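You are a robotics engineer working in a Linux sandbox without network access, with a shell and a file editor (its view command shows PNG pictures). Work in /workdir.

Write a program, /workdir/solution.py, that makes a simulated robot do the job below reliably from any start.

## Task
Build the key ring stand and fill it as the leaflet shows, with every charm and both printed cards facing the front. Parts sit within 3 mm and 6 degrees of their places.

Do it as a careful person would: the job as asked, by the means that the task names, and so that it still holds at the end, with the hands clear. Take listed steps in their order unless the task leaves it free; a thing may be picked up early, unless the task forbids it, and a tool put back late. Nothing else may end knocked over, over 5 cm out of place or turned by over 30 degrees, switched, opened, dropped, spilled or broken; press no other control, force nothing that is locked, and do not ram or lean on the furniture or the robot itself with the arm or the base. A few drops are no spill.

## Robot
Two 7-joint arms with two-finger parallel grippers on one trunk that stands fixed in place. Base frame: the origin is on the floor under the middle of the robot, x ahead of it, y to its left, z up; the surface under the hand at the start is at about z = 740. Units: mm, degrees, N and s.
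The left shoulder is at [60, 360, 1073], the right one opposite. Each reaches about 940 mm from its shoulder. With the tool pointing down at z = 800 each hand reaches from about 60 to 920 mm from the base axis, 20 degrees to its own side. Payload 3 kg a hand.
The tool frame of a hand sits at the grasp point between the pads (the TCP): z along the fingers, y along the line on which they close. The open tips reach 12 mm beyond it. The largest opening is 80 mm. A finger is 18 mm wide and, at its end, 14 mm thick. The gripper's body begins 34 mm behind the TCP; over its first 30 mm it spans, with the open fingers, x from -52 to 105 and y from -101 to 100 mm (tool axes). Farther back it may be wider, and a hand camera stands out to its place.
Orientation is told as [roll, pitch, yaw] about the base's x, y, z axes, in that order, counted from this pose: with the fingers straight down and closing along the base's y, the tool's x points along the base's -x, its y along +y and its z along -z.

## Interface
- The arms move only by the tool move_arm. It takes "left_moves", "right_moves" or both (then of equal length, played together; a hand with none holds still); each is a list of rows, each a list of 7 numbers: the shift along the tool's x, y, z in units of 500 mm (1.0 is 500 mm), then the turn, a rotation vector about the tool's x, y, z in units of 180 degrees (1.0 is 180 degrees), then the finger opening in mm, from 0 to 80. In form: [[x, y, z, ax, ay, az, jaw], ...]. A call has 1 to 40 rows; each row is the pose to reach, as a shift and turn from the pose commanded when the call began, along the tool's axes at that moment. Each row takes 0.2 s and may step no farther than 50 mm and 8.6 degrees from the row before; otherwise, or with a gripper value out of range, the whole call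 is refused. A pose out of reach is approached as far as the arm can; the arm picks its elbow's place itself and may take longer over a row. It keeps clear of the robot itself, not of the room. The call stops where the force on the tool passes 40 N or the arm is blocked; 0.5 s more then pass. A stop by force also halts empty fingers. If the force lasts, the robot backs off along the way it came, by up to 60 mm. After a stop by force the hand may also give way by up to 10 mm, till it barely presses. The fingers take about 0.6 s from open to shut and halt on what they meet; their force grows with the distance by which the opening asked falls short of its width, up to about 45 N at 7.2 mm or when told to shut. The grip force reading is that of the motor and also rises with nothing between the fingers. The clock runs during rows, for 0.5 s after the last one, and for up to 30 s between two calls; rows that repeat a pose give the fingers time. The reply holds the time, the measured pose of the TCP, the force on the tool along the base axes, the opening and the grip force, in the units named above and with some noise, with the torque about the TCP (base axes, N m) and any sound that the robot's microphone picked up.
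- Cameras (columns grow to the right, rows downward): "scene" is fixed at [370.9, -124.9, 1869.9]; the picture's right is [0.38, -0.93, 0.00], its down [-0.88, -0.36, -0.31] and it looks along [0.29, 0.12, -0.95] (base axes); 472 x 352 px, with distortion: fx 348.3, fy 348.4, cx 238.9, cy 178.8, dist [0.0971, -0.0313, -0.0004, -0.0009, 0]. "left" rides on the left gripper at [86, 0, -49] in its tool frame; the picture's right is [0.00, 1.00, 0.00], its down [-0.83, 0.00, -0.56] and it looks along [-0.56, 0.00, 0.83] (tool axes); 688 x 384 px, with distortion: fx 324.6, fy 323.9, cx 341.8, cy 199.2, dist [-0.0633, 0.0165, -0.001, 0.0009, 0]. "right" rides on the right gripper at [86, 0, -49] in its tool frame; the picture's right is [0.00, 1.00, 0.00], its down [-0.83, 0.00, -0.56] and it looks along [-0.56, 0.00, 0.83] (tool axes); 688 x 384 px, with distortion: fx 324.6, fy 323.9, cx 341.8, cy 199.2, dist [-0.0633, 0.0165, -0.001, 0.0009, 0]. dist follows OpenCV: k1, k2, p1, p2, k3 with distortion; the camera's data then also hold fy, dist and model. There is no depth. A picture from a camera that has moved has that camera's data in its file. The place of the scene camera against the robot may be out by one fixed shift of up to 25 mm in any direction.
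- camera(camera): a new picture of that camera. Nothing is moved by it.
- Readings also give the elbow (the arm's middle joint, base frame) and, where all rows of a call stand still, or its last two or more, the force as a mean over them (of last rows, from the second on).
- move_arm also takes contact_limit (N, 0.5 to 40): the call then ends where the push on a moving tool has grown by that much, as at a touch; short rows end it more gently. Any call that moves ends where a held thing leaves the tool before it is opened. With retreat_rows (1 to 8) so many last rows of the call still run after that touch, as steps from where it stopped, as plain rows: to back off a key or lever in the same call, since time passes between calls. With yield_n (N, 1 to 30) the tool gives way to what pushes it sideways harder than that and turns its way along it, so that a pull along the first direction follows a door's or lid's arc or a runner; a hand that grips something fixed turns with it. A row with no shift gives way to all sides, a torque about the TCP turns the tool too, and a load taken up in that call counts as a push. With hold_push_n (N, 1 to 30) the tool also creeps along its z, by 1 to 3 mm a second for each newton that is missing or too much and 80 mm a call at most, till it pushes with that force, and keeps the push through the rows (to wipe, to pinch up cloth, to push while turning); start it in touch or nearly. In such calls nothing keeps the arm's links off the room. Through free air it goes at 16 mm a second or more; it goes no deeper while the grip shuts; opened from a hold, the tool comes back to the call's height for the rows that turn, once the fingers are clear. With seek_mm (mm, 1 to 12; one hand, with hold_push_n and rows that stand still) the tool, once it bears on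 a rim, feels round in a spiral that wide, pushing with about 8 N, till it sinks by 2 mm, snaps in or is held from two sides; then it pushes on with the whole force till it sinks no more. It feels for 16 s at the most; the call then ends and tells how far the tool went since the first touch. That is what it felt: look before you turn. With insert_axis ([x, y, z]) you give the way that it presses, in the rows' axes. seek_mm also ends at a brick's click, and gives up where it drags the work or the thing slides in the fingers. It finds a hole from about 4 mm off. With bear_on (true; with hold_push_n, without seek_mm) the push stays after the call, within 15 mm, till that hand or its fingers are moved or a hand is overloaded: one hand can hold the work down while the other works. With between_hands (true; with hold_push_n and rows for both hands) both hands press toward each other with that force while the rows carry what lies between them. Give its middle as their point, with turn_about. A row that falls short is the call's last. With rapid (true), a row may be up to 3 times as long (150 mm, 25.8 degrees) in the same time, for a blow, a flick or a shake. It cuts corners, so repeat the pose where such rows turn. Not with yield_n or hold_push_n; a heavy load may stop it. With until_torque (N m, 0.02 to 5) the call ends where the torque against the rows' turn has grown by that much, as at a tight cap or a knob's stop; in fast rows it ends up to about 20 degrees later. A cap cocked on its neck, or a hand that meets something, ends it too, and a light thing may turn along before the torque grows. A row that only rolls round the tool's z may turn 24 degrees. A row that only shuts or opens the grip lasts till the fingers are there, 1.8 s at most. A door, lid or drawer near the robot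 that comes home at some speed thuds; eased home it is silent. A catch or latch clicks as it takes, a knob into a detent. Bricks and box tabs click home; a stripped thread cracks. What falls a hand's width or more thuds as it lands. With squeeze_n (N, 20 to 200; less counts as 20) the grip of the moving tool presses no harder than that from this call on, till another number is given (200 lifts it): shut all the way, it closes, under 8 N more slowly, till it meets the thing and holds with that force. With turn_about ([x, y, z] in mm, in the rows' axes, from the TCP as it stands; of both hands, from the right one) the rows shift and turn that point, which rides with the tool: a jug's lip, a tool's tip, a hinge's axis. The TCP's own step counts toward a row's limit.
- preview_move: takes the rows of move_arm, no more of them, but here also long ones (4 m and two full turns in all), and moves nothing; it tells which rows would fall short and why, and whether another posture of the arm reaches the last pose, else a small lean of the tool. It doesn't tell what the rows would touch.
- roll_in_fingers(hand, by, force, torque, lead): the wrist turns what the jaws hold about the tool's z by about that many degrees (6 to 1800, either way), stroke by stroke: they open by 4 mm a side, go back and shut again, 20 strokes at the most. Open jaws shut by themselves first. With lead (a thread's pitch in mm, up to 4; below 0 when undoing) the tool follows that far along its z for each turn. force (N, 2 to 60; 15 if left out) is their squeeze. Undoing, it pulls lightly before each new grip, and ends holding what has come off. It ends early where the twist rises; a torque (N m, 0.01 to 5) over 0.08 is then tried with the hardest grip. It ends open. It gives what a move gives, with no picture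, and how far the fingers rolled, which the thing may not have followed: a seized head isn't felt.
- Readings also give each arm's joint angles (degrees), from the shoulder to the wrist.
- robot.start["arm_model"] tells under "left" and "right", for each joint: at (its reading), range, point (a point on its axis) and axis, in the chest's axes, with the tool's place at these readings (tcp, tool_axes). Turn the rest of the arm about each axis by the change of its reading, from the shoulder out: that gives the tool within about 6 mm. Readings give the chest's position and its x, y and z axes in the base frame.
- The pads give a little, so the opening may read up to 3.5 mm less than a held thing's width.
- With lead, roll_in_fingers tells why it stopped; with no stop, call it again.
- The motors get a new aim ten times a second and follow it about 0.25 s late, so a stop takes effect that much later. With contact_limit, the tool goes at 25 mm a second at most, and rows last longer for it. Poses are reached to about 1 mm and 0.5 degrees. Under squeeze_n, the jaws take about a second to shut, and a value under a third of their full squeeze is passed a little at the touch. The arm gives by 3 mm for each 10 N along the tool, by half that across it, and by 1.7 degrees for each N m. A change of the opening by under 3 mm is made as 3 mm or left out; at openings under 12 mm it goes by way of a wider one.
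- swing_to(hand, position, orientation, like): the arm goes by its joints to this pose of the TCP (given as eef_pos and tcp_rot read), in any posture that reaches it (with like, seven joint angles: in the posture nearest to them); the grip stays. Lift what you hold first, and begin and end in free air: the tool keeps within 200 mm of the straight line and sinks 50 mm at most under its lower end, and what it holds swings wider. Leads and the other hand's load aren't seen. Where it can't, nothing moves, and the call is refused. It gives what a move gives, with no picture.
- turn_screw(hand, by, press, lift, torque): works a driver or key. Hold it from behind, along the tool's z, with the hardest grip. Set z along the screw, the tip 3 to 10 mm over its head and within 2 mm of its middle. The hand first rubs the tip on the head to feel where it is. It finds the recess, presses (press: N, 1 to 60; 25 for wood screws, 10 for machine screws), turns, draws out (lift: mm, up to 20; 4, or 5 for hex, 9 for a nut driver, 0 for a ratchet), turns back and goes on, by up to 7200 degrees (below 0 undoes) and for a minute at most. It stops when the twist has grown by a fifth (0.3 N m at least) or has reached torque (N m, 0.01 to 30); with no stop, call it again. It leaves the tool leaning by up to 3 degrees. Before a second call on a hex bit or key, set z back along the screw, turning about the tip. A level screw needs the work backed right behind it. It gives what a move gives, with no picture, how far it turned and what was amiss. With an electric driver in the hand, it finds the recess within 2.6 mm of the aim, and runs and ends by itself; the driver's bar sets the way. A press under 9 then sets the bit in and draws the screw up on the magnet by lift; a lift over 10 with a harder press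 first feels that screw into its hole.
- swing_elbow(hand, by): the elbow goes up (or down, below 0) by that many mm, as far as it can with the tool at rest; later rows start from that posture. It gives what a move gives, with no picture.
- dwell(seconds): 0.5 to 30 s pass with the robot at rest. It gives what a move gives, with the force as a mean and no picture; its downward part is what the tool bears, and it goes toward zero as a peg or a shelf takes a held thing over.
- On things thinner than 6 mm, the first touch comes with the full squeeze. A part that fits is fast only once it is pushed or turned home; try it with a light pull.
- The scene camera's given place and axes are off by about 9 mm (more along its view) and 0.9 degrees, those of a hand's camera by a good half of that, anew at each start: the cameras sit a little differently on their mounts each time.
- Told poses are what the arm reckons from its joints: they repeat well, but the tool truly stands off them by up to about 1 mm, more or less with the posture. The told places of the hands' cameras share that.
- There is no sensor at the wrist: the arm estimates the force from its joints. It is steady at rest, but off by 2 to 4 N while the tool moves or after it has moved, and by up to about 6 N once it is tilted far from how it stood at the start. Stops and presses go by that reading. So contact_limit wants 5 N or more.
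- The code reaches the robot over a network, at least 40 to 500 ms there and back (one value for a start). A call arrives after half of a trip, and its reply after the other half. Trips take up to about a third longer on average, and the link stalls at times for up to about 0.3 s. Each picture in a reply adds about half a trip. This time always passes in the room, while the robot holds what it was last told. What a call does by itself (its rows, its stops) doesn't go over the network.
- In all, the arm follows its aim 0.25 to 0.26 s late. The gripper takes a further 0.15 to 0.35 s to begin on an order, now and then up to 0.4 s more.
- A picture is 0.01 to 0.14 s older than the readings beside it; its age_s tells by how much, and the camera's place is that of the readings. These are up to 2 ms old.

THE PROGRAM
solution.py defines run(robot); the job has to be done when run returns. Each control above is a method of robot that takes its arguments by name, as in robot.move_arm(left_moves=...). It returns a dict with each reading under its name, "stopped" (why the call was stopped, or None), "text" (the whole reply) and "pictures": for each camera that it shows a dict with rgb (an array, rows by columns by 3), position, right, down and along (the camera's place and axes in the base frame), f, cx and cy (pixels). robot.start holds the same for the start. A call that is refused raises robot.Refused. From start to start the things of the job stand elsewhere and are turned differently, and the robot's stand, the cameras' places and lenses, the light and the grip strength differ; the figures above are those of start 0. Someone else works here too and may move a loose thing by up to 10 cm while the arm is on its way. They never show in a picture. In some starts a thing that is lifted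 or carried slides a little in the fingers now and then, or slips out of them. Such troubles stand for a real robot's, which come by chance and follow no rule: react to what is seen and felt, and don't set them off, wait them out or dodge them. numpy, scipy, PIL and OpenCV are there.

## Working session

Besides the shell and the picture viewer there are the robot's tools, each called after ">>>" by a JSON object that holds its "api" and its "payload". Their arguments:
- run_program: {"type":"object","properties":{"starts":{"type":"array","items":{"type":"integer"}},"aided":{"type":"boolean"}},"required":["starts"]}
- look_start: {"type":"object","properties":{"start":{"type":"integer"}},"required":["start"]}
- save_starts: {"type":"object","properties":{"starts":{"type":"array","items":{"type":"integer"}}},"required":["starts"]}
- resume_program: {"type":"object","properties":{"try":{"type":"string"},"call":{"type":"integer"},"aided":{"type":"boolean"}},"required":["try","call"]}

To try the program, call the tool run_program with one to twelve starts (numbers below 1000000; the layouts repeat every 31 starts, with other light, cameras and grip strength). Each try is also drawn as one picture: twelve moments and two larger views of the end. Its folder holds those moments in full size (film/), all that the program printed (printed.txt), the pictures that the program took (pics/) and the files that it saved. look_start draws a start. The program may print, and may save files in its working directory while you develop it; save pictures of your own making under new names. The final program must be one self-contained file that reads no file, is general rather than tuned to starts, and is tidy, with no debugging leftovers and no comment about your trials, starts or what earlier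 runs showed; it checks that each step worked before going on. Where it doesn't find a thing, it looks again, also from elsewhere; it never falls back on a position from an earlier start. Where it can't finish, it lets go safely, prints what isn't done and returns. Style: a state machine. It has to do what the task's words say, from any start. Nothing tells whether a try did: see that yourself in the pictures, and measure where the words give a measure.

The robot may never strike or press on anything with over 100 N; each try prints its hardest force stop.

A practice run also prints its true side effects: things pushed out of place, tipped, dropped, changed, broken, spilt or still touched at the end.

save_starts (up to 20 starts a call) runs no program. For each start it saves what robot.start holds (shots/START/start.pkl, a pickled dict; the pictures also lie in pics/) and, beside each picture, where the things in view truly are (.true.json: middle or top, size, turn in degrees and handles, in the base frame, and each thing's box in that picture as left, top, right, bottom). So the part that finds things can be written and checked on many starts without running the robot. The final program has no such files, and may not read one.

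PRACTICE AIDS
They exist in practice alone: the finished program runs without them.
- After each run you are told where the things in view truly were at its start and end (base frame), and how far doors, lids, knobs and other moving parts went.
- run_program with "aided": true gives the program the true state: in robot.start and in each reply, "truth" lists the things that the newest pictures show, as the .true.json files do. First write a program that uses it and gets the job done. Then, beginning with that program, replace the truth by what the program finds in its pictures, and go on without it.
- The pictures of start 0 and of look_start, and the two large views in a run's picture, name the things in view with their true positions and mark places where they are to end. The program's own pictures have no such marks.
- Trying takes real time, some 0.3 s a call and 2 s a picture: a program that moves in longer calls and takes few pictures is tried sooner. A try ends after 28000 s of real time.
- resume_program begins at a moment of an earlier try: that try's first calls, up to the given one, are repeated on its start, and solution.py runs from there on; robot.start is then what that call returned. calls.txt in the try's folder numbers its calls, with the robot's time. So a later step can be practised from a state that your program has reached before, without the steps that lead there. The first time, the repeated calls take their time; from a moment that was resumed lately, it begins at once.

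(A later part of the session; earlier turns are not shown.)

```bash
cd /workdir; python3 - <<'E'
import json,pickle
import numpy as np
for s in range(36):
    seen={}
    for c in ['scene','left','right']:
        for t in json.load(open(f'/workdir/shots/{s}/pics/000_{c}.true.json'))['things']:
            seen[(t['name'],tuple(t['centre']))]=t
    d=pickle.load(open(f'shots/{s}/start.pkl','rb'))
    T=list(seen.values())
    b=[t for t in T if 'base' in t['name']]
    sd=[t for t in T if 'side' in t['name']]
    r=[t for t in T if 'rail' in t['name']]
    c=[t for t in T if 'carded' in t['name']]
    o=[t for t in T if t not in b+sd+r+c]
    f=lambda t:'(%d,%d,%d|%d,%d)'%(*t['centre'],t['yaw'],t['tilt'])
    print(s,'B',*map(f,b),'S',*map(f,sd),'R',*map(f,r),'C',f(c[0]),len(c),[ (t['name'],f(t)) for t in o])
    #print('     ',d['left_eef_pos'],d['right_eef_pos'],d['pictures']['scene']['position'],d['pictures']['left']['f'],d['pictures']['right']['f'],d['pictures']['left']['rgb'].shape)
for s in range(36):
    d=pickle.load(open(f'shots/{s}/start.pkl','rb'))
    print(s,d['left_eef_pos'],d['right_eef_pos'],d['pictures']['scene']['position'],d['pictures']['left']['f'],d['pictures']['right']['f'],d['pictures']['left']['rgb'].shape,d['chest position'],np.round(d['pictures']['right']['position']-d['right_eef_pos']),d['pictures']['right']['along'])
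E
```

```text
0 B (711,-22,759|81,0) S (795,-230,802|-90,0) (795,-300,802|-90,0) R (533,-331,757|90,27) (629,-325,761|-90,0) (686,-325,761|-90,0) C (659,238,791|-90,3) 10 []
1 B (735,-30,759|-90,0) S (795,-230,802|-90,0) (795,-300,802|-90,0) R (540,-67,760|80,14) (629,-325,761|-90,0) (686,-325,761|-90,0) C (659,238,791|-90,3) 10 []
2 B (735,-30,759|-90,0) S (795,-230,802|-90,0) (795,-300,802|-90,0) R (558,-229,761|-85,0) (629,-325,761|-90,0) (686,-325,761|-90,0) C (659,238,791|-90,3) 10 []
3 B (713,-72,759|-7,0) S (845,-280,802|-90,0) (845,-350,802|-90,0) R (626,-328,761|-90,0) (679,-375,761|-90,0) (736,-375,761|-90,0) C (709,188,791|-90,3) 10 []
4 B (646,-52,759|179,0) S (795,-230,802|-90,0) (795,-300,802|-90,0) R (572,-325,761|-90,0) (629,-325,761|-90,0) (686,-325,761|-90,0) C (659,238,791|-90,3) 10 []
5 B (717,16,759|14,0) S (795,-180,802|-90,0) (795,-250,802|-90,0) R (533,-166,756|90,26) (629,-275,761|-90,0) (686,-275,761|-90,0) C (659,288,791|-90,3) 10 []
6 B (733,-63,759|-89,0) S (795,-230,802|-90,0) (795,-300,802|-90,0) R (572,-325,761|-90,0) (629,-325,761|-90,0) (686,-325,761|-90,0) C (659,238,791|-90,3) 10 []
7 B (701,-18,759|-164,0) S (795,-230,802|-90,0) (795,-300,802|-90,0) R (572,-325,761|-90,0) (629,-325,761|-90,0) (677,-333,761|-90,0) C (659,238,791|-90,3) 10 []
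8 B (723,-91,759|-97,0) S (845,-280,802|-90,0) (845,-350,802|-90,0) R (613,-379,761|-100,0) (679,-375,761|-90,0) (736,-375,761|-90,0) C (709,188,791|-90,3) 10 []
9 B (735,-30,759|-90,0) S (795,-230,802|-90,0) (795,-300,802|-90,0) R (572,-325,761|-90,0) (629,-325,761|-90,0) (686,-295,761|-94,0) C (659,238,791|-90,3) 10 []
10 B (735,-30,759|-90,0) S (795,-230,802|-90,0) (795,-300,802|-90,0) R (567,-248,761|86,0) (629,-325,761|-90,0) (680,-357,761|92,0) C (659,238,791|-90,3) 10 []
11 B (705,-56,759|5,0) S (795,-230,802|-90,0) (795,-300,802|-90,0) R (572,-325,761|-90,0) (629,-325,761|-90,0) (686,-325,761|-90,0) C (659,238,791|-90,3) 10 []
12 B (728,-59,759|9,0) S (795,-280,802|-90,0) (795,-350,802|-90,0) R (572,-375,761|-90,0) (629,-375,761|-90,0) (686,-375,761|-90,0) C (659,188,791|-90,3) 10 []
13 B (768,-1,759|173,0) S (845,-180,802|-90,0) (845,-250,802|-90,0) R (617,-304,761|-99,0) (679,-275,761|-90,0) (736,-275,761|-90,0) C (709,288,791|-90,3) 10 []
14 B (722,-40,759|-169,0) S (795,-230,802|-90,0) (795,-300,802|-90,0) R (572,-325,761|-90,0) (629,-325,761|-90,0) (686,-325,761|-90,0) C (659,238,791|-90,3) 10 []
15 B (660,-18,759|-178,0) S (795,-230,802|-90,0) (795,-300,802|-90,0) R (572,-325,761|-90,0) (629,-325,761|-90,0) (686,-325,761|-90,0) C (659,238,791|-90,3) 10 []
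16 B (735,-30,759|-90,0) S (795,-230,802|-90,0) (795,-300,802|-90,0) R (564,-216,761|-97,0) (633,-359,761|93,0) (686,-325,761|-90,0) C (659,238,791|-90,3) 10 []
17 B (785,-30,759|-90,0) S (845,-230,802|-90,0) (845,-300,802|-90,0) R (599,-236,761|-84,0) (679,-325,761|-90,0) (736,-325,761|-90,0) C (709,238,791|-90,3) 10 []
18 B (741,14,759|-103,0) S (845,-180,802|-90,0) (845,-250,802|-90,0) R (608,-310,761|-81,0) (679,-275,761|-90,0) (736,-275,761|-90,0) C (709,288,791|-90,3) 10 []
19 B (635,-62,758|0,1) S (795,-280,802|-90,0) (795,-350,802|-90,0) R (572,-375,761|-90,0) (629,-375,761|-90,0) (686,-375,761|-90,0) C (659,188,791|-90,3) 10 []
20 B (707,-9,759|88,0) S (788,-229,802|-91,0) (787,-298,802|-91,0) R (559,-275,761|-99,0) (620,-320,761|-91,0) (677,-321,761|-91,0) C (660,242,791|-91,3) 10 []
21 B (714,-34,759|84,0) S (795,-230,802|-90,0) (795,-300,802|-90,0) R (558,-357,761|103,0) (629,-325,761|-90,0) (686,-325,761|-90,0) C (659,238,791|-90,3) 10 []
22 B (687,-3,759|-14,0) S (795,-230,802|-90,0) (795,-300,802|-90,0) R (549,-326,761|105,0) (634,-387,761|-94,0) (686,-325,761|-90,0) C (659,238,791|-90,3) 10 []
23 B (732,-56,759|175,0) S (795,-230,802|-90,0) (795,-300,802|-90,0) R (572,-325,761|-90,0) (629,-325,761|-90,0) (686,-325,761|-90,0) C (659,238,791|-90,3) 10 []
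24 B (735,20,759|-90,0) S (795,-180,802|-90,0) (795,-250,802|-90,0) R (572,-275,761|-90,0) (629,-275,761|-90,0) (686,-275,761|-90,0) C (659,288,791|-90,3) 10 []
25 B (729,-55,759|87,0) S (845,-230,802|-90,0) (845,-300,802|-90,0) R (622,-325,761|-90,0) (679,-325,761|-90,0) (736,-325,761|-90,0) C (709,238,791|-90,3) 10 []
26 B (685,-22,759|106,0) S (795,-230,802|-90,0) (795,-300,802|-90,0) R (572,-325,761|-90,0) (617,-343,761|91,0) (690,-366,761|-90,0) C (659,238,791|-90,3) 10 []
27 B (735,-30,759|-90,0) S (795,-230,802|-90,0) (795,-300,802|-90,0) R (577,-282,761|-84,0) (629,-325,761|-90,0) (686,-325,761|-90,0) C (659,238,791|-90,3) 10 []
28 B (735,-25,759|-90,0) S (794,-225,802|-90,0) (794,-295,802|-90,0) R (571,-320,761|-90,0) (628,-320,761|-90,0) (685,-320,761|-90,0) C (660,243,791|-90,3) 10 []
29 B (735,-30,759|-90,0) S (795,-230,802|-90,0) (795,-300,802|-90,0) R (570,-253,761|97,0) (629,-325,761|-90,0) (686,-325,761|-90,0) C (659,238,791|-90,3) 10 []
30 B (735,-30,759|-90,0) S (795,-230,802|-90,0) (795,-300,802|-90,0) R (564,-306,761|-100,0) (629,-325,761|-90,0) (686,-325,761|-90,0) C (659,238,791|-90,3) 10 []
31 B (711,-22,759|81,0) S (795,-230,802|-90,0) (795,-300,802|-90,0) R (533,-331,757|90,27) (629,-325,761|-90,0) (686,-325,761|-90,0) C (659,238,791|-90,3) 10 []
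32 B (735,-30,759|-90,0) S (795,-230,802|-90,0) (795,-300,802|-90,0) R (540,-67,760|80,14) (629,-325,761|-90,0) (686,-325,761|-90,0) C (659,238,791|-90,3) 10 []
33 B (735,-30,759|-90,0) S (795,-230,802|-90,0) (795,-300,802|-90,0) R (558,-229,761|-85,0) (629,-325,761|-90,0) (686,-325,761|-90,0) C (659,238,791|-90,3) 10 []
34 B (713,-72,759|-7,0) S (845,-280,802|-90,0) (845,-350,802|-90,0) R (626,-328,761|-90,0) (679,-375,761|-90,0) (736,-375,761|-90,0) C (709,188,791|-90,3) 10 []
35 B (646,-52,759|179,0) S (795,-230,802|-90,0) (795,-300,802|-90,0) R (572,-325,761|-90,0) (629,-325,761|-90,0) (686,-325,761|-90,0) C (659,238,791|-90,3) 10 []
0 [455.5, 278.8, 1085.0] [495.8, -149.8, 1086.8] [ 370.9 -124.9 1869.9] 324.6 324.6 (384, 688, 3) [0.2, -0.0, 1073.1] [-85.   1.  49.] [ 5.624e-01 -3.000e-04 -8.268e-01]
1 [512.2, 261.8, 1025.5] [510.6, -166.3, 1071.0] [ 519.3  249.6 1839.5] 324.6 324.6 (384, 688, 3) [-0.0, 0.1, 1073.1] [-87.  -1.  49.] [ 5.623e-01  4.000e-04 -8.269e-01]
2 [502.0, 251.0, 1006.0] [520.6, -159.1, 1095.2] [ 455.5 -822.9 1397.6] 324.6 324.6 (384, 688, 3) [0.2, -0.0, 1072.9] [-87.  -1.  49.] [ 5.627e-01  2.000e-04 -8.266e-01]
3 [495.7, 232.8, 1026.6] [622.1, -147.9, 1083.4] [ 300.5 -792.7 1376.9] 324.6 324.6 (384, 688, 3) [0.1, 0.1, 1072.9] [-87.  -1.  49.] [ 0.5634  0.001  -0.8261]
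4 [507.3, 371.4, 991.8] [538.2, -199.2, 1095.4] [  612.3 -1288.4  1968.7] 324.6 324.6 (384, 688, 3) [0.0, -0.2, 1072.8] [-85.   1.  49.] [ 0.5611  0.0017 -0.8278]
5 [430.8, 348.5, 993.9] [667.7, -174.5, 999.3] [ 561.    36.6 1814.2] 324.6 324.6 (384, 688, 3) [-0.1, -0.1, 1073.0] [-88.  -0.  49.] [ 5.629e-01  5.000e-04 -8.266e-01]
6 [552.3, 313.5, 1034.3] [494.3, -179.5, 1059.2] [ 140.2 -608.1 1995.9] 324.6 324.6 (384, 688, 3) [-0.0, 0.2, 1073.0] [-85.  -1.  49.] [ 5.619e-01 -2.000e-04 -8.272e-01]
7 [513.0, 324.4, 1011.7] [648.1, -212.8, 1061.5] [ 460.8  271.9 1844.3] 324.6 324.6 (384, 688, 3) [-0.0, -0.1, 1073.2] [-84.  -0.  49.] [ 5.629e-01 -1.000e-04 -8.266e-01]
8 [504.5, 253.3, 1040.2] [502.3, -132.7, 1033.7] [    5.5 -1166.9  1142.9] 324.6 324.6 (384, 688, 3) [-0.0, -0.2, 1073.1] [-84.  -1.  49.] [ 5.627e-01 -6.000e-04 -8.267e-01]
9 [573.0, 294.1, 1043.2] [627.6, -173.8, 1038.0] [  505.  -1479.8  1746.7] 324.6 324.6 (384, 688, 3) [-0.0, -0.1, 1073.1] [-84.   1.  48.] [ 0.5623 -0.0022 -0.827 ]
10 [480.4, 247.7, 1069.9] [526.0, -119.3, 1031.9] [ 390.3 -176.2 1858.7] 324.6 324.6 (384, 688, 3) [0.1, -0.1, 1073.2] [-85.   1.  49.] [ 0.5617 -0.0022 -0.8274]
11 [494.9, 313.6, 1087.3] [499.2, -129.1, 1037.1] [ -106.9 -1406.2  1592. ] 324.6 324.6 (384, 688, 3) [-0.0, 0.1, 1072.9] [-87.  -0.  49.] [ 0.5626 -0.0025 -0.8267]
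12 [604.8, 291.1, 1096.8] [541.8, -220.2, 1022.2] [ 529.2 -882.2 1372.5] 324.6 324.6 (384, 688, 3) [0.0, 0.0, 1073.0] [-83.  -2.  43.] [ 5.623e-01 -8.000e-04 -8.269e-01]
13 [525.6, 396.3, 1052.1] [602.9, -110.9, 1021.7] [  120.1 -1381.5  1750.2] 324.6 324.6 (384, 688, 3) [0.1, 0.0, 1073.1] [-85.   1.  49.] [ 5.618e-01  2.000e-04 -8.272e-01]
14 [483.2, 235.7, 1062.7] [506.5, -106.5, 1045.4] [ 651.  -788.7 1432.5] 324.6 324.6 (384, 688, 3) [0.0, 0.1, 1072.9] [-85.  -1.  49.] [ 0.5625  0.001  -0.8268]
15 [488.2, 356.1, 1086.5] [664.5, -122.9, 1020.6] [ 370. -240. 1841.] 324.6 324.6 (384, 688, 3) [-0.0, 0.1, 1073.1] [-86.   1.  49.] [ 5.634e-01 -3.000e-04 -8.261e-01]
16 [468.3, 309.2, 1039.9] [625.9, -189.7, 992.1] [ 239.9 -882.1 1146.1] 324.6 324.6 (384, 688, 3) [0.1, 0.0, 1073.2] [-85.  -0.  49.] [ 5.618e-01 -8.000e-04 -8.273e-01]
17 [552.5, 275.8, 1003.3] [654.9, -151.4, 1090.2] [ 482.7 -107.4 1856.8] 324.6 324.6 (384, 688, 3) [-0.0, -0.2, 1073.0] [-87.   2.  49.] [ 0.5632 -0.0023 -0.8263]
18 [534.0, 304.5, 1033.4] [642.0, -120.6, 1032.6] [ 442.2  497.2 1691.1] 324.6 324.6 (384, 688, 3) [-0.1, 0.1, 1072.9] [-88.   1.  49.] [ 5.611e-01 -1.000e-04 -8.278e-01]
19 [551.3, 284.4, 1022.4] [616.7, -173.6, 1078.6] [ 387.5 -666.4 1563.7] 324.6 324.6 (384, 688, 3) [0.2, -0.0, 1073.0] [-86.  -2.  49.] [ 0.5616 -0.0009 -0.8274]
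20 [525.9, 319.4, 1055.6] [660.7, -227.7, 1048.9] [ 500.4  113.1 1841.4] 324.6 324.6 (384, 688, 3) [-0.1, 0.0, 1072.8] [-88.   0.  49.] [ 5.627e-01  1.000e-04 -8.266e-01]
21 [533.7, 394.7, 1026.0] [530.3, -193.0, 1052.5] [ 543.3 -855.8 1394.3] 324.6 324.6 (384, 688, 3) [-0.1, 0.1, 1073.0] [-86.  -2.  49.] [ 5.616e-01  8.000e-04 -8.274e-01]
22 [419.1, 305.6, 1039.0] [645.0, -139.4, 1073.7] [-296.3 -623.4 2257.4] 324.6 324.6 (384, 688, 3) [-0.1, 0.0, 1073.0] [-88.   0.  48.] [ 5.619e-01 -3.000e-04 -8.272e-01]
23 [457.5, 232.6, 1067.9] [546.6, -143.9, 1027.2] [ 473.   -43.  1874.4] 324.6 324.6 (384, 688, 3) [0.1, -0.2, 1072.9] [-84.   0.  49.] [ 0.5627 -0.0017 -0.8266]
24 [466.5, 290.6, 997.8] [481.9, -57.1, 1026.6] [   59.2 -1325.4  1776.2] 324.6 324.6 (384, 688, 3) [0.0, 0.2, 1073.0] [-85.   1.  49.] [ 5.621e-01 -7.000e-04 -8.271e-01]
25 [453.5, 316.9, 1007.3] [670.8, -151.3, 1009.9] [ 567.4 -142.1 1802.4] 324.6 324.6 (384, 688, 3) [-0.0, -0.2, 1073.1] [-86.   1.  49.] [ 0.5625 -0.0009 -0.8268]
26 [446.6, 293.5, 1028.5] [595.9, -187.2, 1063.2] [ 485.6  180.2 1799.9] 324.6 324.6 (384, 688, 3) [-0.1, -0.2, 1072.8] [-85.  -1.  49.] [ 0.5629  0.     -0.8265]
27 [548.6, 338.8, 1032.4] [525.5, -100.8, 1065.0] [  10.1 -694.6 1182.3] 324.6 324.6 (384, 688, 3) [0.0, -0.1, 1073.0] [-85.   2.  49.] [ 5.625e-01  3.000e-04 -8.269e-01]
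28 [434.9, 315.5, 1034.8] [479.1, -76.4, 1056.2] [ 380.4  461.1 1683.6] 324.6 324.6 (384, 688, 3) [-0.2, 0.0, 1072.8] [-85.  -1.  49.] [ 5.617e-01 -4.000e-04 -8.273e-01]
29 [430.5, 297.2, 1042.4] [581.9, -151.1, 1070.4] [ 492.3  189.8 1875.3] 324.6 324.6 (384, 688, 3) [0.0, 0.1, 1073.2] [-86.  -1.  49.] [ 5.624e-01 -8.000e-04 -8.269e-01]
30 [572.1, 280.2, 1093.6] [553.8, -171.0, 1061.6] [  93.6 -547.5 2012.2] 324.6 324.6 (384, 688, 3) [0.0, 0.2, 1073.1] [-85.   1.  49.] [ 5.626e-01  4.000e-04 -8.267e-01]
31 [588.4, 374.5, 991.6] [652.5, -170.1, 1022.3] [ 376.4  -58.4 1878.7] 324.6 324.6 (384, 688, 3) [0.1, -0.0, 1073.1] [-88.  -1.  49.] [ 0.5625 -0.0013 -0.8268]
32 [563.2, 303.7, 1066.9] [534.7, -175.0, 1041.6] [ 456.8 -109.4 1862.4] 324.6 324.6 (384, 688, 3) [0.1, 0.1, 1073.0] [-88.  -0.  49.] [ 0.5614  0.0021 -0.8275]
33 [488.8, 278.4, 1026.8] [525.5, -196.8, 1094.5] [ 463.5 -346.8 1807.5] 324.6 324.6 (384, 688, 3) [0.3, -0.0, 1073.0] [-84.  -0.  49.] [ 5.625e-01  3.000e-04 -8.268e-01]
34 [616.1, 283.9, 1004.7] [540.9, -228.1, 1014.0] [ 493.1 -251.3 1824.6] 324.6 324.6 (384, 688, 3) [-0.0, 0.1, 1073.0] [-84.   0.  49.] [ 0.5619 -0.0017 -0.8271]
35 [454.2, 332.4, 1013.1] [646.5, -244.4, 1101.4] [ 529.    21.5 1803. ] 324.6 324.6 (384, 688, 3) [-0.1, -0.1, 1072.9] [-84.   0.  48.] [ 5.619e-01 -8.000e-04 -8.272e-01]
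```

```bash
cd /workdir; cat > lib.py <<'E'
import numpy as np, cv2, json, pickle
def loadpic(path):
    d=json.load(open(path.replace('.png','.json')))
    d={k:(np.array(v) if isinstance(v,list) else v) for k,v in d.items()}
    d['rgb']=cv2.imread(path)[:,:,::-1].copy()
    return d
def Rm(p):
    R=np.array([p['right'],p['down'],p['along']],float)
    u,_,vt=np.linalg.svd(R); return u@vt
def proj(p,X):
    X=np.asarray(X,float); c=(X-p['position'])@Rm(p).T
    x=c[...,0]/c[...,2]; y=c[...,1]/c[...,2]
    k1,k2,p1,p2,k3=p['dist']; r=x*x+y*y; g=1+k1*r+k2*r*r+k3*r**3
    xd=x*g+2*p1*x*y+p2*(r+2*x*x); yd=y*g+p1*(r+2*y*y)+2*p2*x*y
    return np.stack([p['f']*xd+p['cx'],p['fy']*yd+p['cy']],-1)
def ray(p,uv):
    uv=np.asarray(uv,float); K=np.array([[p['f'],0,p['cx']],[0,p['fy'],p['cy']],[0,0,1]])
    n=cv2.undistortPointsIter(uv.reshape(-1,1,2),K,np.array(p['dist'],float),None,None,(3,30,1e-9)).reshape(-1,2)
    d=np.c_[n,np.ones(len(n))]@Rm(p)
    return (d/np.linalg.norm(d,axis=1,keepdims=True)).reshape(uv.shape[:-1]+(3,))
def onz(p,uv,z):
    d=ray(p,uv); t=(z-p['position'][2])/d[...,2]
    return p['position']+d*t[...,None]
def onplane(p,uv,o,n):
    d=ray(p,uv); t=((np.array(o)-p['position'])@np.array(n))/(d@np.array(n))
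    return p['position']+d*t[...,None]
def tri(obs):
    A=np.zeros((3,3));b=np.zeros(3)
    for p,uv in obs:
        d=ray(p,uv);M=np.eye(3)-np.outer(d,d);A+=M;b+=M@p['position']
    return np.linalg.solve(A,b)
def ortho(p,o,ex,ey,w,h,s=1.0):
    g=np.array(o,float)+np.arange(int(w*s))[None,:,None]/s*np.array(ex,float)+np.arange(int(h*s))[:,None,None]/s*np.array(ey,float)
    uv=proj(p,g).astype(np.float32)
    return cv2.remap(p['rgb'],uv[...,0],uv[...,1],cv2.INTER_CUBIC)
def save(n,im): cv2.imwrite(n,np.ascontiguousarray(im[:,:,::-1]) if im.ndim==3 else im)
E
python3 - <<'E'
from lib import *
d=pickle.load(open('shots/1/start.pkl','rb'));P=d['pictures']
sc=P['scene']
f=lambda u,v:(u/2,(v-384)/2)
for uv in [(348,720),(502,673),(243,652),(630,487),(352,948)]:
    print(uv,onz(sc,f(*uv),740))
for uv in [(297,613),(487,565)]:
    print(uv,[onz(sc,f(*uv),z).round() for z in (900,950,1000)])
print(onz(P['left'],(1100-688,354),740),onz(P['right'],(424,318),740))
print(onz(sc,f(660,660),769),onz(sc,f(683,626),940))
E
```

```text
(348, 720) [1020.94530232  371.68279744  740.        ]
(502, 673) [951.23571611 -53.47271077 740.        ]
(243, 652) [1329.38617169  541.07196879  740.        ]
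(630, 487) [1306.00414118 -689.26683176  740.        ]
(352, 948) [512.56284137 572.66546669 740.        ]
(297, 613) [array([1253.,  352.,  900.]), array([1213.,  346.,  950.]), array([1174.,  341., 1000.])]
(487, 565) [array([1163., -117.,  900.]), array([1129.,  -97.,  950.]), array([1095.,  -78., 1000.])]
[1010.38931017  393.66239606  740.        ] [958.22944495  -9.30215514 740.        ]
[ 774.95643729 -432.10284263  769.        ] [ 780.45335859 -414.98443142  940.        ]
```

```bash
cd /workdir; cat > head.py <<'E'
import numpy as np, cv2, time
from scipy.spatial.transform import Rotation as Rot, Slerp
R0=np.diag([-1.,1.,-1.])
def rpy(r,p,y): return Rot.from_euler('xyz',[r,p,y],degrees=True).as_matrix()@R0
class Arm:
    def __init__(s,robot,side):
        s.r=robot;s.side=side;s.take(robot.start);s.p=s.mp.copy();s.R=s.mR.copy();s.jaw=robot.start[side+'_finger_gap']
        s.jaw=min(80,max(0,s.jaw))
    def take(s,rep):
        s.rep=rep;s.mp=np.array(rep[s.side+'_eef_pos']);s.mR=rpy(*rep[s.side+'_tcp_rot'])
    def rows(s,p,R,jaw,step=45,ang=8):
        d=s.R.T@(np.array(p,float)-s.p);rv=Rot.from_matrix(s.R.T@R).as_rotvec(degrees=True)
        n=int(max(1,np.ceil(np.linalg.norm(d)/step),np.ceil(np.linalg.norm(rv)/ang)))
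        return [[*(d*k/n/500),*(rv*k/n/180),jaw] for k in range(1,n+1)]
    def go(s,p=None,R=None,jaw=None,step=45,hold=0,**kw):
        p=s.p if p is None else np.array(p,float);R=s.R if R is None else R;jaw=s.jaw if jaw is None else jaw
        rows=s.rows(p,R,jaw,step);rows+= [rows[-1]]*hold
        rep=s.r.move_arm(**{s.side+'_moves':[[float(v) for v in r] for r in rows]},**kw)
        s.take(rep);s.jaw=jaw
        if rep['stopped']: print('STOP',rep['stopped']);s.p=s.mp.copy();s.R=s.mR.copy()
        else: s.p=p.copy();s.R=R
        return rep
    def view(s,target,dist,R):
        cam=np.array([86,0,-49.]);al=np.array([-.5625,0,.8268])
        return s.go(np.array(target,float)-R@(cam+al*dist),R)
E
cat head.py > solution.py; cat >> solution.py <<'E'
def run(robot):
    L=Arm(robot,'left');Rr=Arm(robot,'right')
    Rr.go([560,-380,1080])
    r=L.view([1050,170,880],330,rpy(0,-14,-8)); print(r['text']); print(r.keys(), r['pictures'].keys())
    for t in ([1060,280,860],[1050,160,860],[1030,30,860],[1020,280,800],[1005,160,800],[990,30,800]):
        t0=time.time()
        r=L.view(t,215,rpy(0,-14,-8)); print(L.mp,L.p,r['time'],time.time()-t0)
    for t in ([1120,280,930],[1100,160,930],[1080,30,930]):
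        r=L.view(t,215,rpy(0,-14,-8)); print(L.mp,L.p,r['time'])
E
```

```text
(no output)
```

>>> {"api": "run_program", "payload": {"starts": [1], "aided": true}}

```text
start 1: the program ran to its end; ended at 18 s after 11 calls; force stops 0; side effects: none; picture: runs/005_start1/film.png
truly, at the start (base frame, mm): key ring stand base middle [735.0, -30.0, 759.0], turned -90.0 degrees; stepped side middle [795.0, -230.0, 802.0], turned -90.0 degrees; stepped side middle [795.0, -300.0, 802.0], turned -90.0 degrees; slotted rail middle [540.0, -67.0, 760.0], turned 80.0 degrees; slotted rail middle [629.0, -325.0, 761.0], turned -90.0 degrees; slotted rail middle [686.0, -325.0, 761.0], turned -90.0 degrees; carded pig key ring middle [659.0, 238.0, 791.0], turned -90.0 degrees; carded pig key ring middle [584.0, 302.0, 791.0], turned -90.0 degrees; carded pig key ring middle [734.0, 366.0, 791.0], turned -90.0 degrees; carded bear key ring middle [584.0, 174.0, 791.0], turned -90.0 degrees; carded bear key ring middle [734.0, 238.0, 791.0], turned -90.0 degrees; carded bear key ring middle [659.0, 366.0, 791.0], turned -90.0 degrees; carded cat key ring middle [584.0, 366.0, 791.0], turned -90.0 degrees; carded cat key ring middle [659.0, 174.0, 791.0], turned -90.0 degrees; carded cat key ring middle [734.0, 302.0, 791.0], turned -90.0 degrees; carded frog key ring middle [659.0, 302.0, 791.0], turned -90.0 degrees
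truly, at the end (base frame, mm): key ring stand base middle [735.0, -30.0, 759.0], turned -90.0 degrees; stepped side middle [795.0, -230.0, 802.0], turned -90.0 degrees; stepped side middle [795.0, -300.0, 802.0], turned -90.0 degrees; slotted rail middle [540.0, -67.0, 760.0], turned 80.0 degrees; slotted rail middle [629.0, -325.0, 761.0], turned -90.0 degrees; slotted rail middle [686.0, -325.0, 761.0], turned -90.0 degrees; carded pig key ring middle [659.0, 238.0, 791.0], turned -90.0 degrees; carded pig key ring middle [584.0, 302.0, 791.0], turned -90.0 degrees; carded pig key ring middle [734.0, 366.0, 791.0], turned -90.0 degrees; carded bear key ring middle [584.0, 174.0, 791.0], turned -90.0 degrees; carded bear key ring middle [734.0, 238.0, 791.0], turned -90.0 degrees; carded bear key ring middle [659.0, 366.0, 791.0], turned -90.0 degrees; carded cat key ring middle [584.0, 366.0, 791.0], turned -90.0 degrees; carded cat key ring middle [659.0, 174.0, 791.0], turned -90.0 degrees; carded cat key ring middle [734.0, 302.0, 791.0], turned -90.0 degrees; carded frog key ring middle [659.0, 302.0, 791.0], turned -90.0 degrees
time: 5.2
left_eef_pos: [872.3, 195.0, 1069.2]
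left_tcp_rot: [-0.2, -12.9, -7.4]
left_wrist_force: [-1.1, 2.0, 0.0]
left_moment: [-0.22, -0.05, -0.01]
left_finger_gap: 79.9
left_grasp_force: 0.0
left_joint angles: [10.6, 61.5, 3.7, 26.0, -4.1, 79.7, 4.9]
left_elbow: [371.1, 295.9, 1152.0]
left hand out of reach, approached as far as the arm can: row 9 (row 9: the arm is stretched; short by 29.0 mm and 1.0 degrees)
right_eef_pos: [560.0, -378.4, 1079.8]
right_tcp_rot: [0.0, 0.0, -0.1]
right_wrist_force: [-0.4, 0.7, -0.4]
right_moment: [0.03, 0.01, -0.06]
right_finger_gap: 79.9
right_grasp_force: 0.1
right_joint angles: [6.5, -8.5, -8.3, 126.9, -1.4, 61.5, -1.0]
right_elbow: [95.1, -368.1, 1398.1]
left joints allow a turn about the tool's z of: [210.0, -110.0]
chest position: [-0.0, 0.1, 1073.1]
chest axes: [[1.0, 0.0, 0.0], [0.0, 1.0, 0.0], [0.0, 0.0, 1.0]]
dict_keys(['stopped', 'text', 'time', 'left_eef_pos', 'left_tcp_rot', 'left_wrist_force', 'left_moment', 'left_finger_gap', 'left_grasp_force', 'left_joint angles', 'left_elbow', 'left hand out of reach, approached as far as the arm can', 'right_eef_pos', 'right_tcp_rot', 'right_wrist_force', 'right_moment', 'right_finger_gap', 'right_grasp_force', 'right_joint angles', 'right_elbow', "left joints allow a turn about the tool's z of", 'chest position', 'chest axes', 'truth', 'pictures']) dict_keys([])
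[ 873.7  198.2 1067. ] [995.5830086  289.05321774 976.48507208] 6.1 1.4395012855529785
[ 871.7  187.1 1067.1] [985.5830086  169.05321774 976.48507208] 6.9 0.9850757122039795
[ 866.7  165.6 1066. ] [965.5830086   39.05321774 976.48507208] 8.5 1.4855635166168213
[ 853.3  414.5 1006.1] [955.5830086  289.05321774 916.48507208] 10.6 1.700840950012207
[ 839.8  295.9 1006.3] [940.5830086  169.05321774 916.48507208] 11.9 1.3881003856658936
[ 826.2  165.1 1006.3] [925.5830086   39.05321774 916.48507208] 13.1 0.946120023727417
[ 886.2  284.3 1066.6] [1055.5830086   289.05321774 1046.48507208] 14.8
[ 865.9  163.6 1066.7] [1035.5830086   169.05321774 1046.48507208] 16.5
[ 863.9  154.  1066.7] [1015.5830086    39.05321774 1046.48507208] 18.1
```

```bash
cd /workdir; python3 - <<'E'
s=open('head.py').read()
s=s.replace("        if rep['stopped']: print('STOP',rep['stopped']);","        if rep['stopped'] or 'out of reach' in rep['text']: print('STOP',rep['stopped'],[l for l in rep['text'].split('\\n') if 'reach' in l]);")
s+='''    def pic(s): return s.r.camera(camera=s.side)['pictures'][s.side]
'''
open('head.py','w').write(s)
E
cat head.py > solution.py; cat >> solution.py <<'E'
def run(robot):
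    L=Arm(robot,'left');Rr=Arm(robot,'right')
    Rr.go([500,-420,1080])
    L.view([1050,170,880],400,rpy(0,-14,-8)); L.pic()
    L.go([650,200,1080],rpy(0,0,-90));L.go([650,200,1080],rpy(0,0,-179))
    R=Rot.from_euler('zyz',[-179,-80,-8],degrees=True).as_matrix()@R0
    L.view([1050,170,880],380,R);L.pic()
    for t in ([1100,280,910],[1080,160,910],[1060,30,910],[1000,30,800],[1020,160,800],[1040,280,800]):
        r=L.view(t,220,R); print(L.mp,L.p,r['time']);L.pic()
E
```

```text
(no output)
```

>>> {"api": "run_program", "payload": {"starts": [1]}}

```text
start 1: the program ran to its end; ended at 30 s after 19 calls; force stops 0; side effects: none; picture: runs/006_start1/film.png
truly, at the start (base frame, mm): key ring stand base middle [735.0, -30.0, 759.0], turned -90.0 degrees; stepped side middle [795.0, -230.0, 802.0], turned -90.0 degrees; stepped side middle [795.0, -300.0, 802.0], turned -90.0 degrees; slotted rail middle [540.0, -67.0, 760.0], turned 80.0 degrees; slotted rail middle [629.0, -325.0, 761.0], turned -90.0 degrees; slotted rail middle [686.0, -325.0, 761.0], turned -90.0 degrees; carded pig key ring middle [659.0, 238.0, 791.0], turned -90.0 degrees; carded pig key ring middle [584.0, 302.0, 791.0], turned -90.0 degrees; carded pig key ring middle [734.0, 366.0, 791.0], turned -90.0 degrees; carded bear key ring middle [584.0, 174.0, 791.0], turned -90.0 degrees; carded bear key ring middle [734.0, 238.0, 791.0], turned -90.0 degrees; carded bear key ring middle [659.0, 366.0, 791.0], turned -90.0 degrees; carded cat key ring middle [584.0, 366.0, 791.0], turned -90.0 degrees; carded cat key ring middle [659.0, 174.0, 791.0], turned -90.0 degrees; carded cat key ring middle [734.0, 302.0, 791.0], turned -90.0 degrees; carded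 frog key ring middle [659.0, 302.0, 791.0], turned -90.0 degrees
truly, at the end (base frame, mm): key ring stand base middle [735.0, -30.0, 759.0], turned -90.0 degrees; stepped side middle [795.0, -230.0, 802.0], turned -90.0 degrees; stepped side middle [795.0, -300.0, 802.0], turned -90.0 degrees; slotted rail middle [540.0, -67.0, 760.0], turned 80.0 degrees; slotted rail middle [629.0, -325.0, 761.0], turned -90.0 degrees; slotted rail middle [686.0, -325.0, 761.0], turned -90.0 degrees; carded pig key ring middle [734.0, 366.0, 791.0], turned -90.0 degrees; carded bear key ring middle [659.0, 366.0, 791.0], turned -90.0 degrees; carded cat key ring middle [734.0, 302.0, 791.0], turned -90.0 degrees; carded frog key ring middle [659.0, 302.0, 791.0], turned -90.0 degrees; sign post middle [795.0, -380.0, 851.0], turned 0.0 degrees; black sign middle [815.0, 320.0, 785.0], turned -90.0 degrees; orange price card middle [815.0, 185.0, 776.0], turned -90.0 degrees; key ring stand leaflet middle [1076.0, 175.0, 873.0], turned -98.0 degrees; card holder middle [702.0, 270.0, 759.0], turned -90.0 degrees; key ring ware board middle [710.0, -30.0, 744.0], turned -90.0 degrees
STOP stopped in row 1 (left hand): the arm was blocked; the commanded pose is now the measured one ['left hand out of reach, approached as far as the arm can: row 1 (row 1: joint 5 at its end (1 is at the shoulder); short by 15.0 mm and 0.0 degrees)']
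[ 827.4  206.6 1041.2] [ 827.4  206.6 1041.2] 18.8
STOP None ['left hand out of reach, approached as far as the arm can: row 2 (row 2: joint 5 at its end (1 is at the shoulder); short by 10.0 mm and 0.0 degrees)']
[ 883.7  195.7 1011.1] [ 883.7  195.7 1011.1] 20.8
[937.6  48.1 970.3] [936.97880121  47.95480499 970.24797874] 23.6
[877.8  47.  860.5] [876.97880121  47.95480499 860.24797874] 25.4
[897.7 177.1 859.7] [896.97880121 177.95480499 860.24797874] 27.7
STOP None ['left hand out of reach, approached as far as the arm can: row 1 (row 1: joint 5 at its end (1 is at the shoulder); short by 33.0 mm and 0.0 degrees)']
[898.7 185.2 860.3] [898.7 185.2 860.3] 29.2
```

```bash
cd /workdir; ls -R runs/006_start1 | head -60; cat runs/006_start1/calls.txt
```

```text
runs/006_start1:
calls.txt
film
film.png
pics
printed.txt
solution.py

runs/006_start1/film:
00_0s.png
01_6s.png
02_6s.png
03_13s.png
04_13s.png
05_19s.png
06_19s.png
07_24s.png
08_24s.png
09_29s.png
10_29s.png
11_30s.png

runs/006_start1/pics:
000_left.json
000_left.png
000_right.json
000_right.png
000_scene.json
000_scene.png
004_left.json
004_left.png
009_left.json
009_left.png
012_left.json
012_left.png
014_left.json
014_left.png
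016_left.json
016_left.png
019_left.json
019_left.png
021_left.json
021_left.png
024_left.json
024_left.png
1 2.6 s move_arm
2 5.7 s move_arm
3 5.8 s camera
4 9.5 s move_arm
5 12.6 s move_arm
6 16.6 s move_arm
7 16.7 s camera
8 18.8 s move_arm
9 18.9 s camera
10 20.8 s move_arm
11 20.9 s camera
12 23.6 s move_arm
13 23.8 s camera
14 25.4 s move_arm
15 25.6 s camera
16 27.7 s move_arm
17 27.8 s camera
18 29.2 s move_arm
19 29.4 s camera
```

View /workdir/runs/006_start1/film.png

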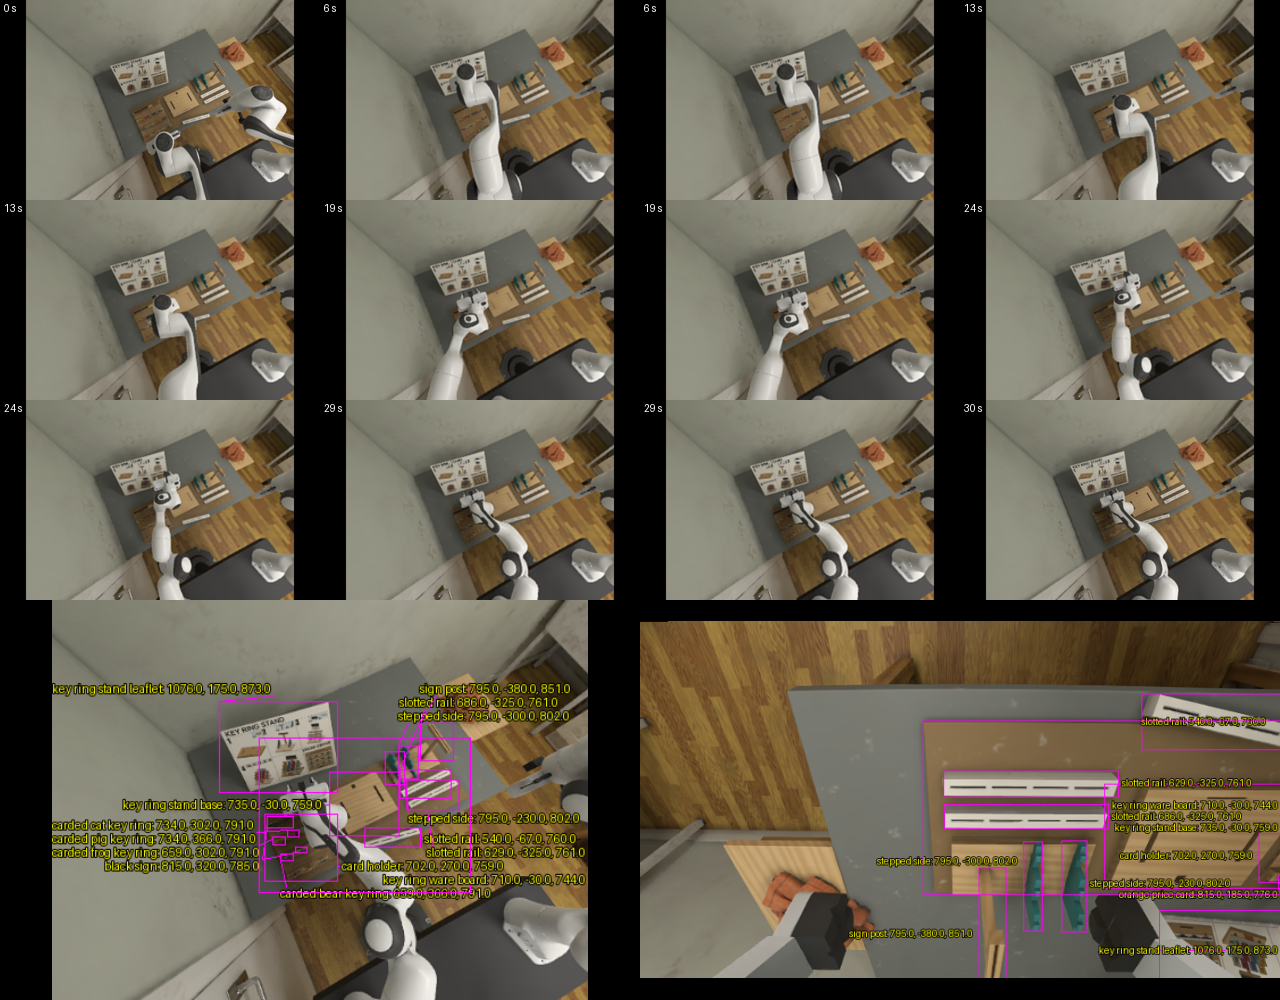

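```bash
cd /workdir; python3 - <<'E'
from lib import *
ims=[loadpic(f'runs/006_start1/pics/{n:03d}_left.png')['rgb'] for n in (4,9,12,14,16,19,21,24)]
ims[0]=ims[0][::-1,::-1]
save('v/a.png',np.vstack([np.hstack(ims[i:i+2]) for i in range(0,8,2)]))
E
```

```text
(no output)
```

View /workdir/v/a.png

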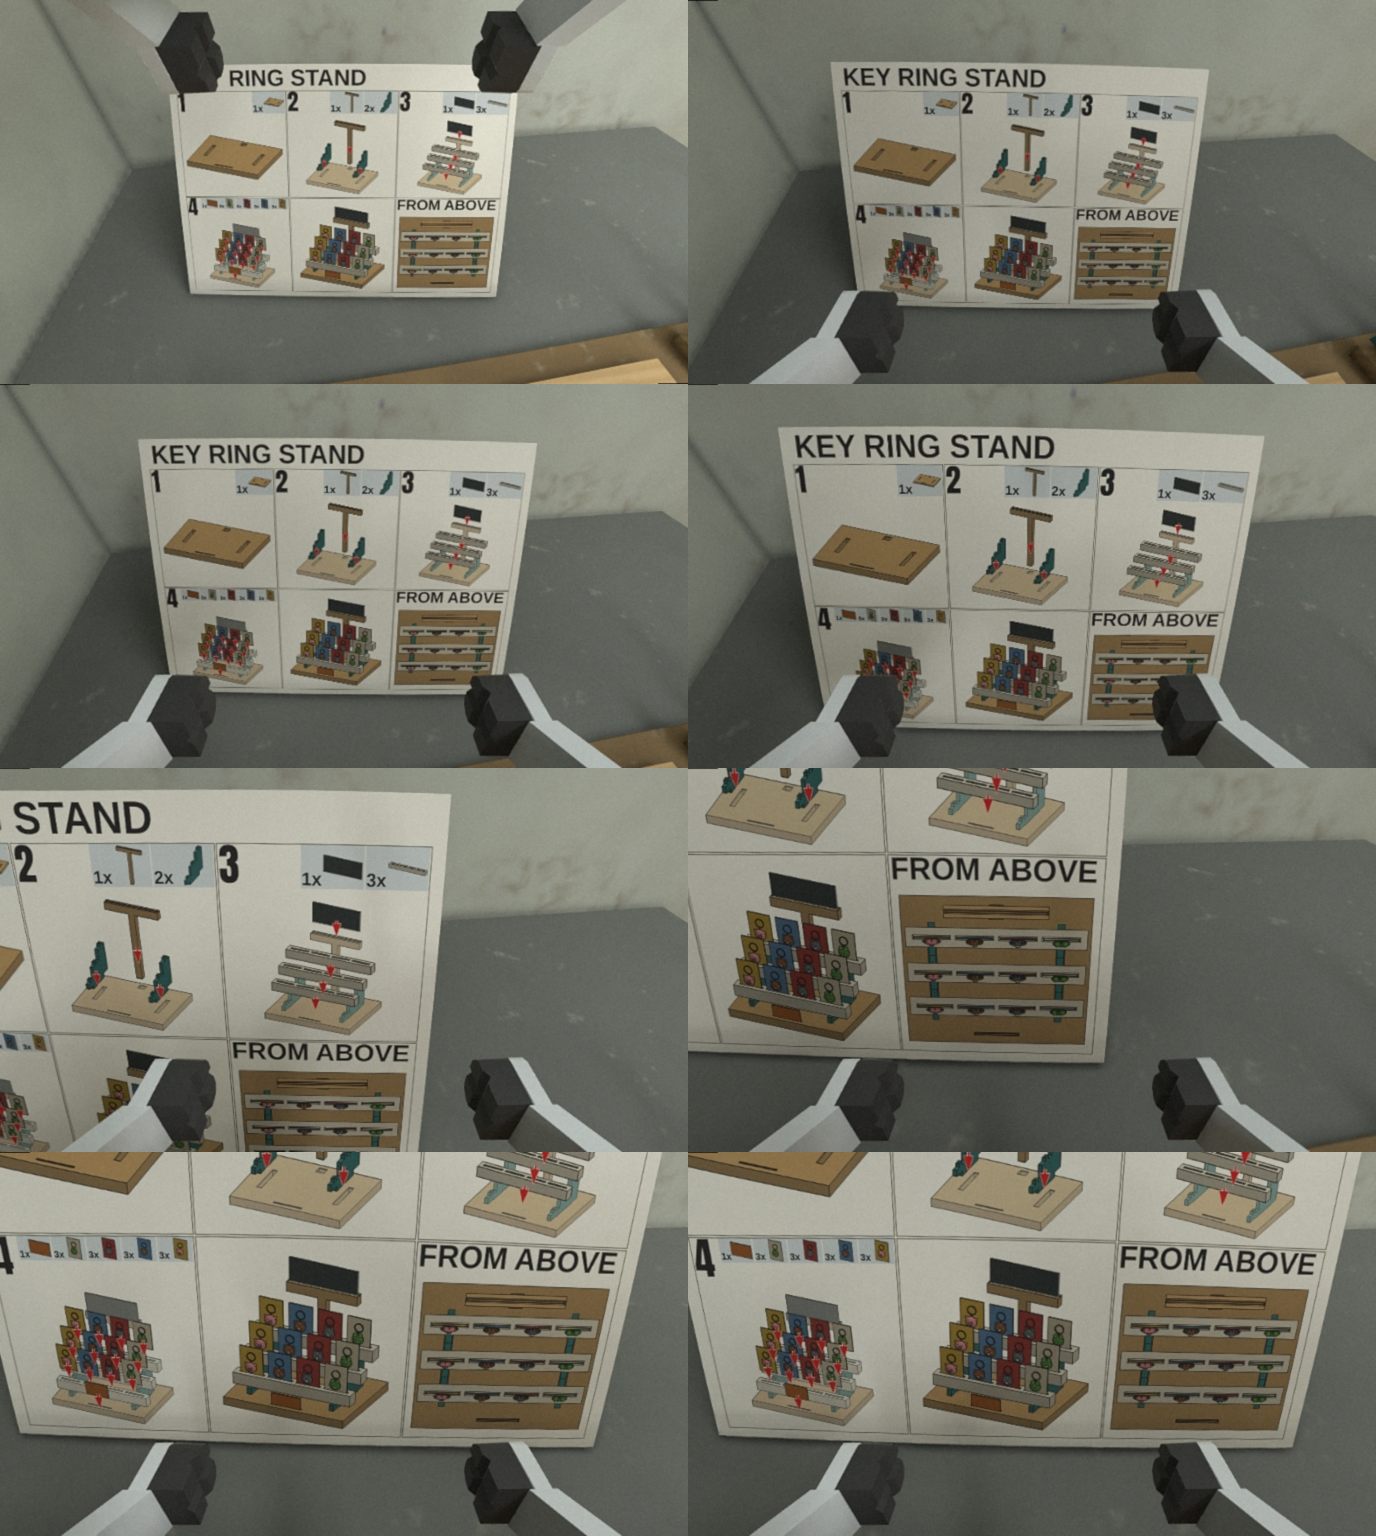

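```bash
cd /workdir; python3 - <<'E'
from lib import *
a=loadpic(f'runs/006_start1/pics/021_left.png')['rgb'][80:290,200:630]
b=loadpic(f'runs/006_start1/pics/016_left.png')['rgb'][70:280,10:440]
save('v/a.png',cv2.resize(np.vstack([a,b]),None,fx=3.2,fy=3.2,interpolation=cv2.INTER_CUBIC))
ims=[]
for s in range(31):
    d=pickle.load(open(f'shots/{s}/start.pkl','rb'));P=d['pictures']
    ims.append(P['left']['rgb'][::-1,::-1][0:150,150:600])
ims.append(ims[0]*0);ims.append(ims[0]*0)
save('v/b.png',np.vstack([np.hstack(ims[i:i+3]) for i in range(0,33,3)]))
E
```

```text
(no output)
```

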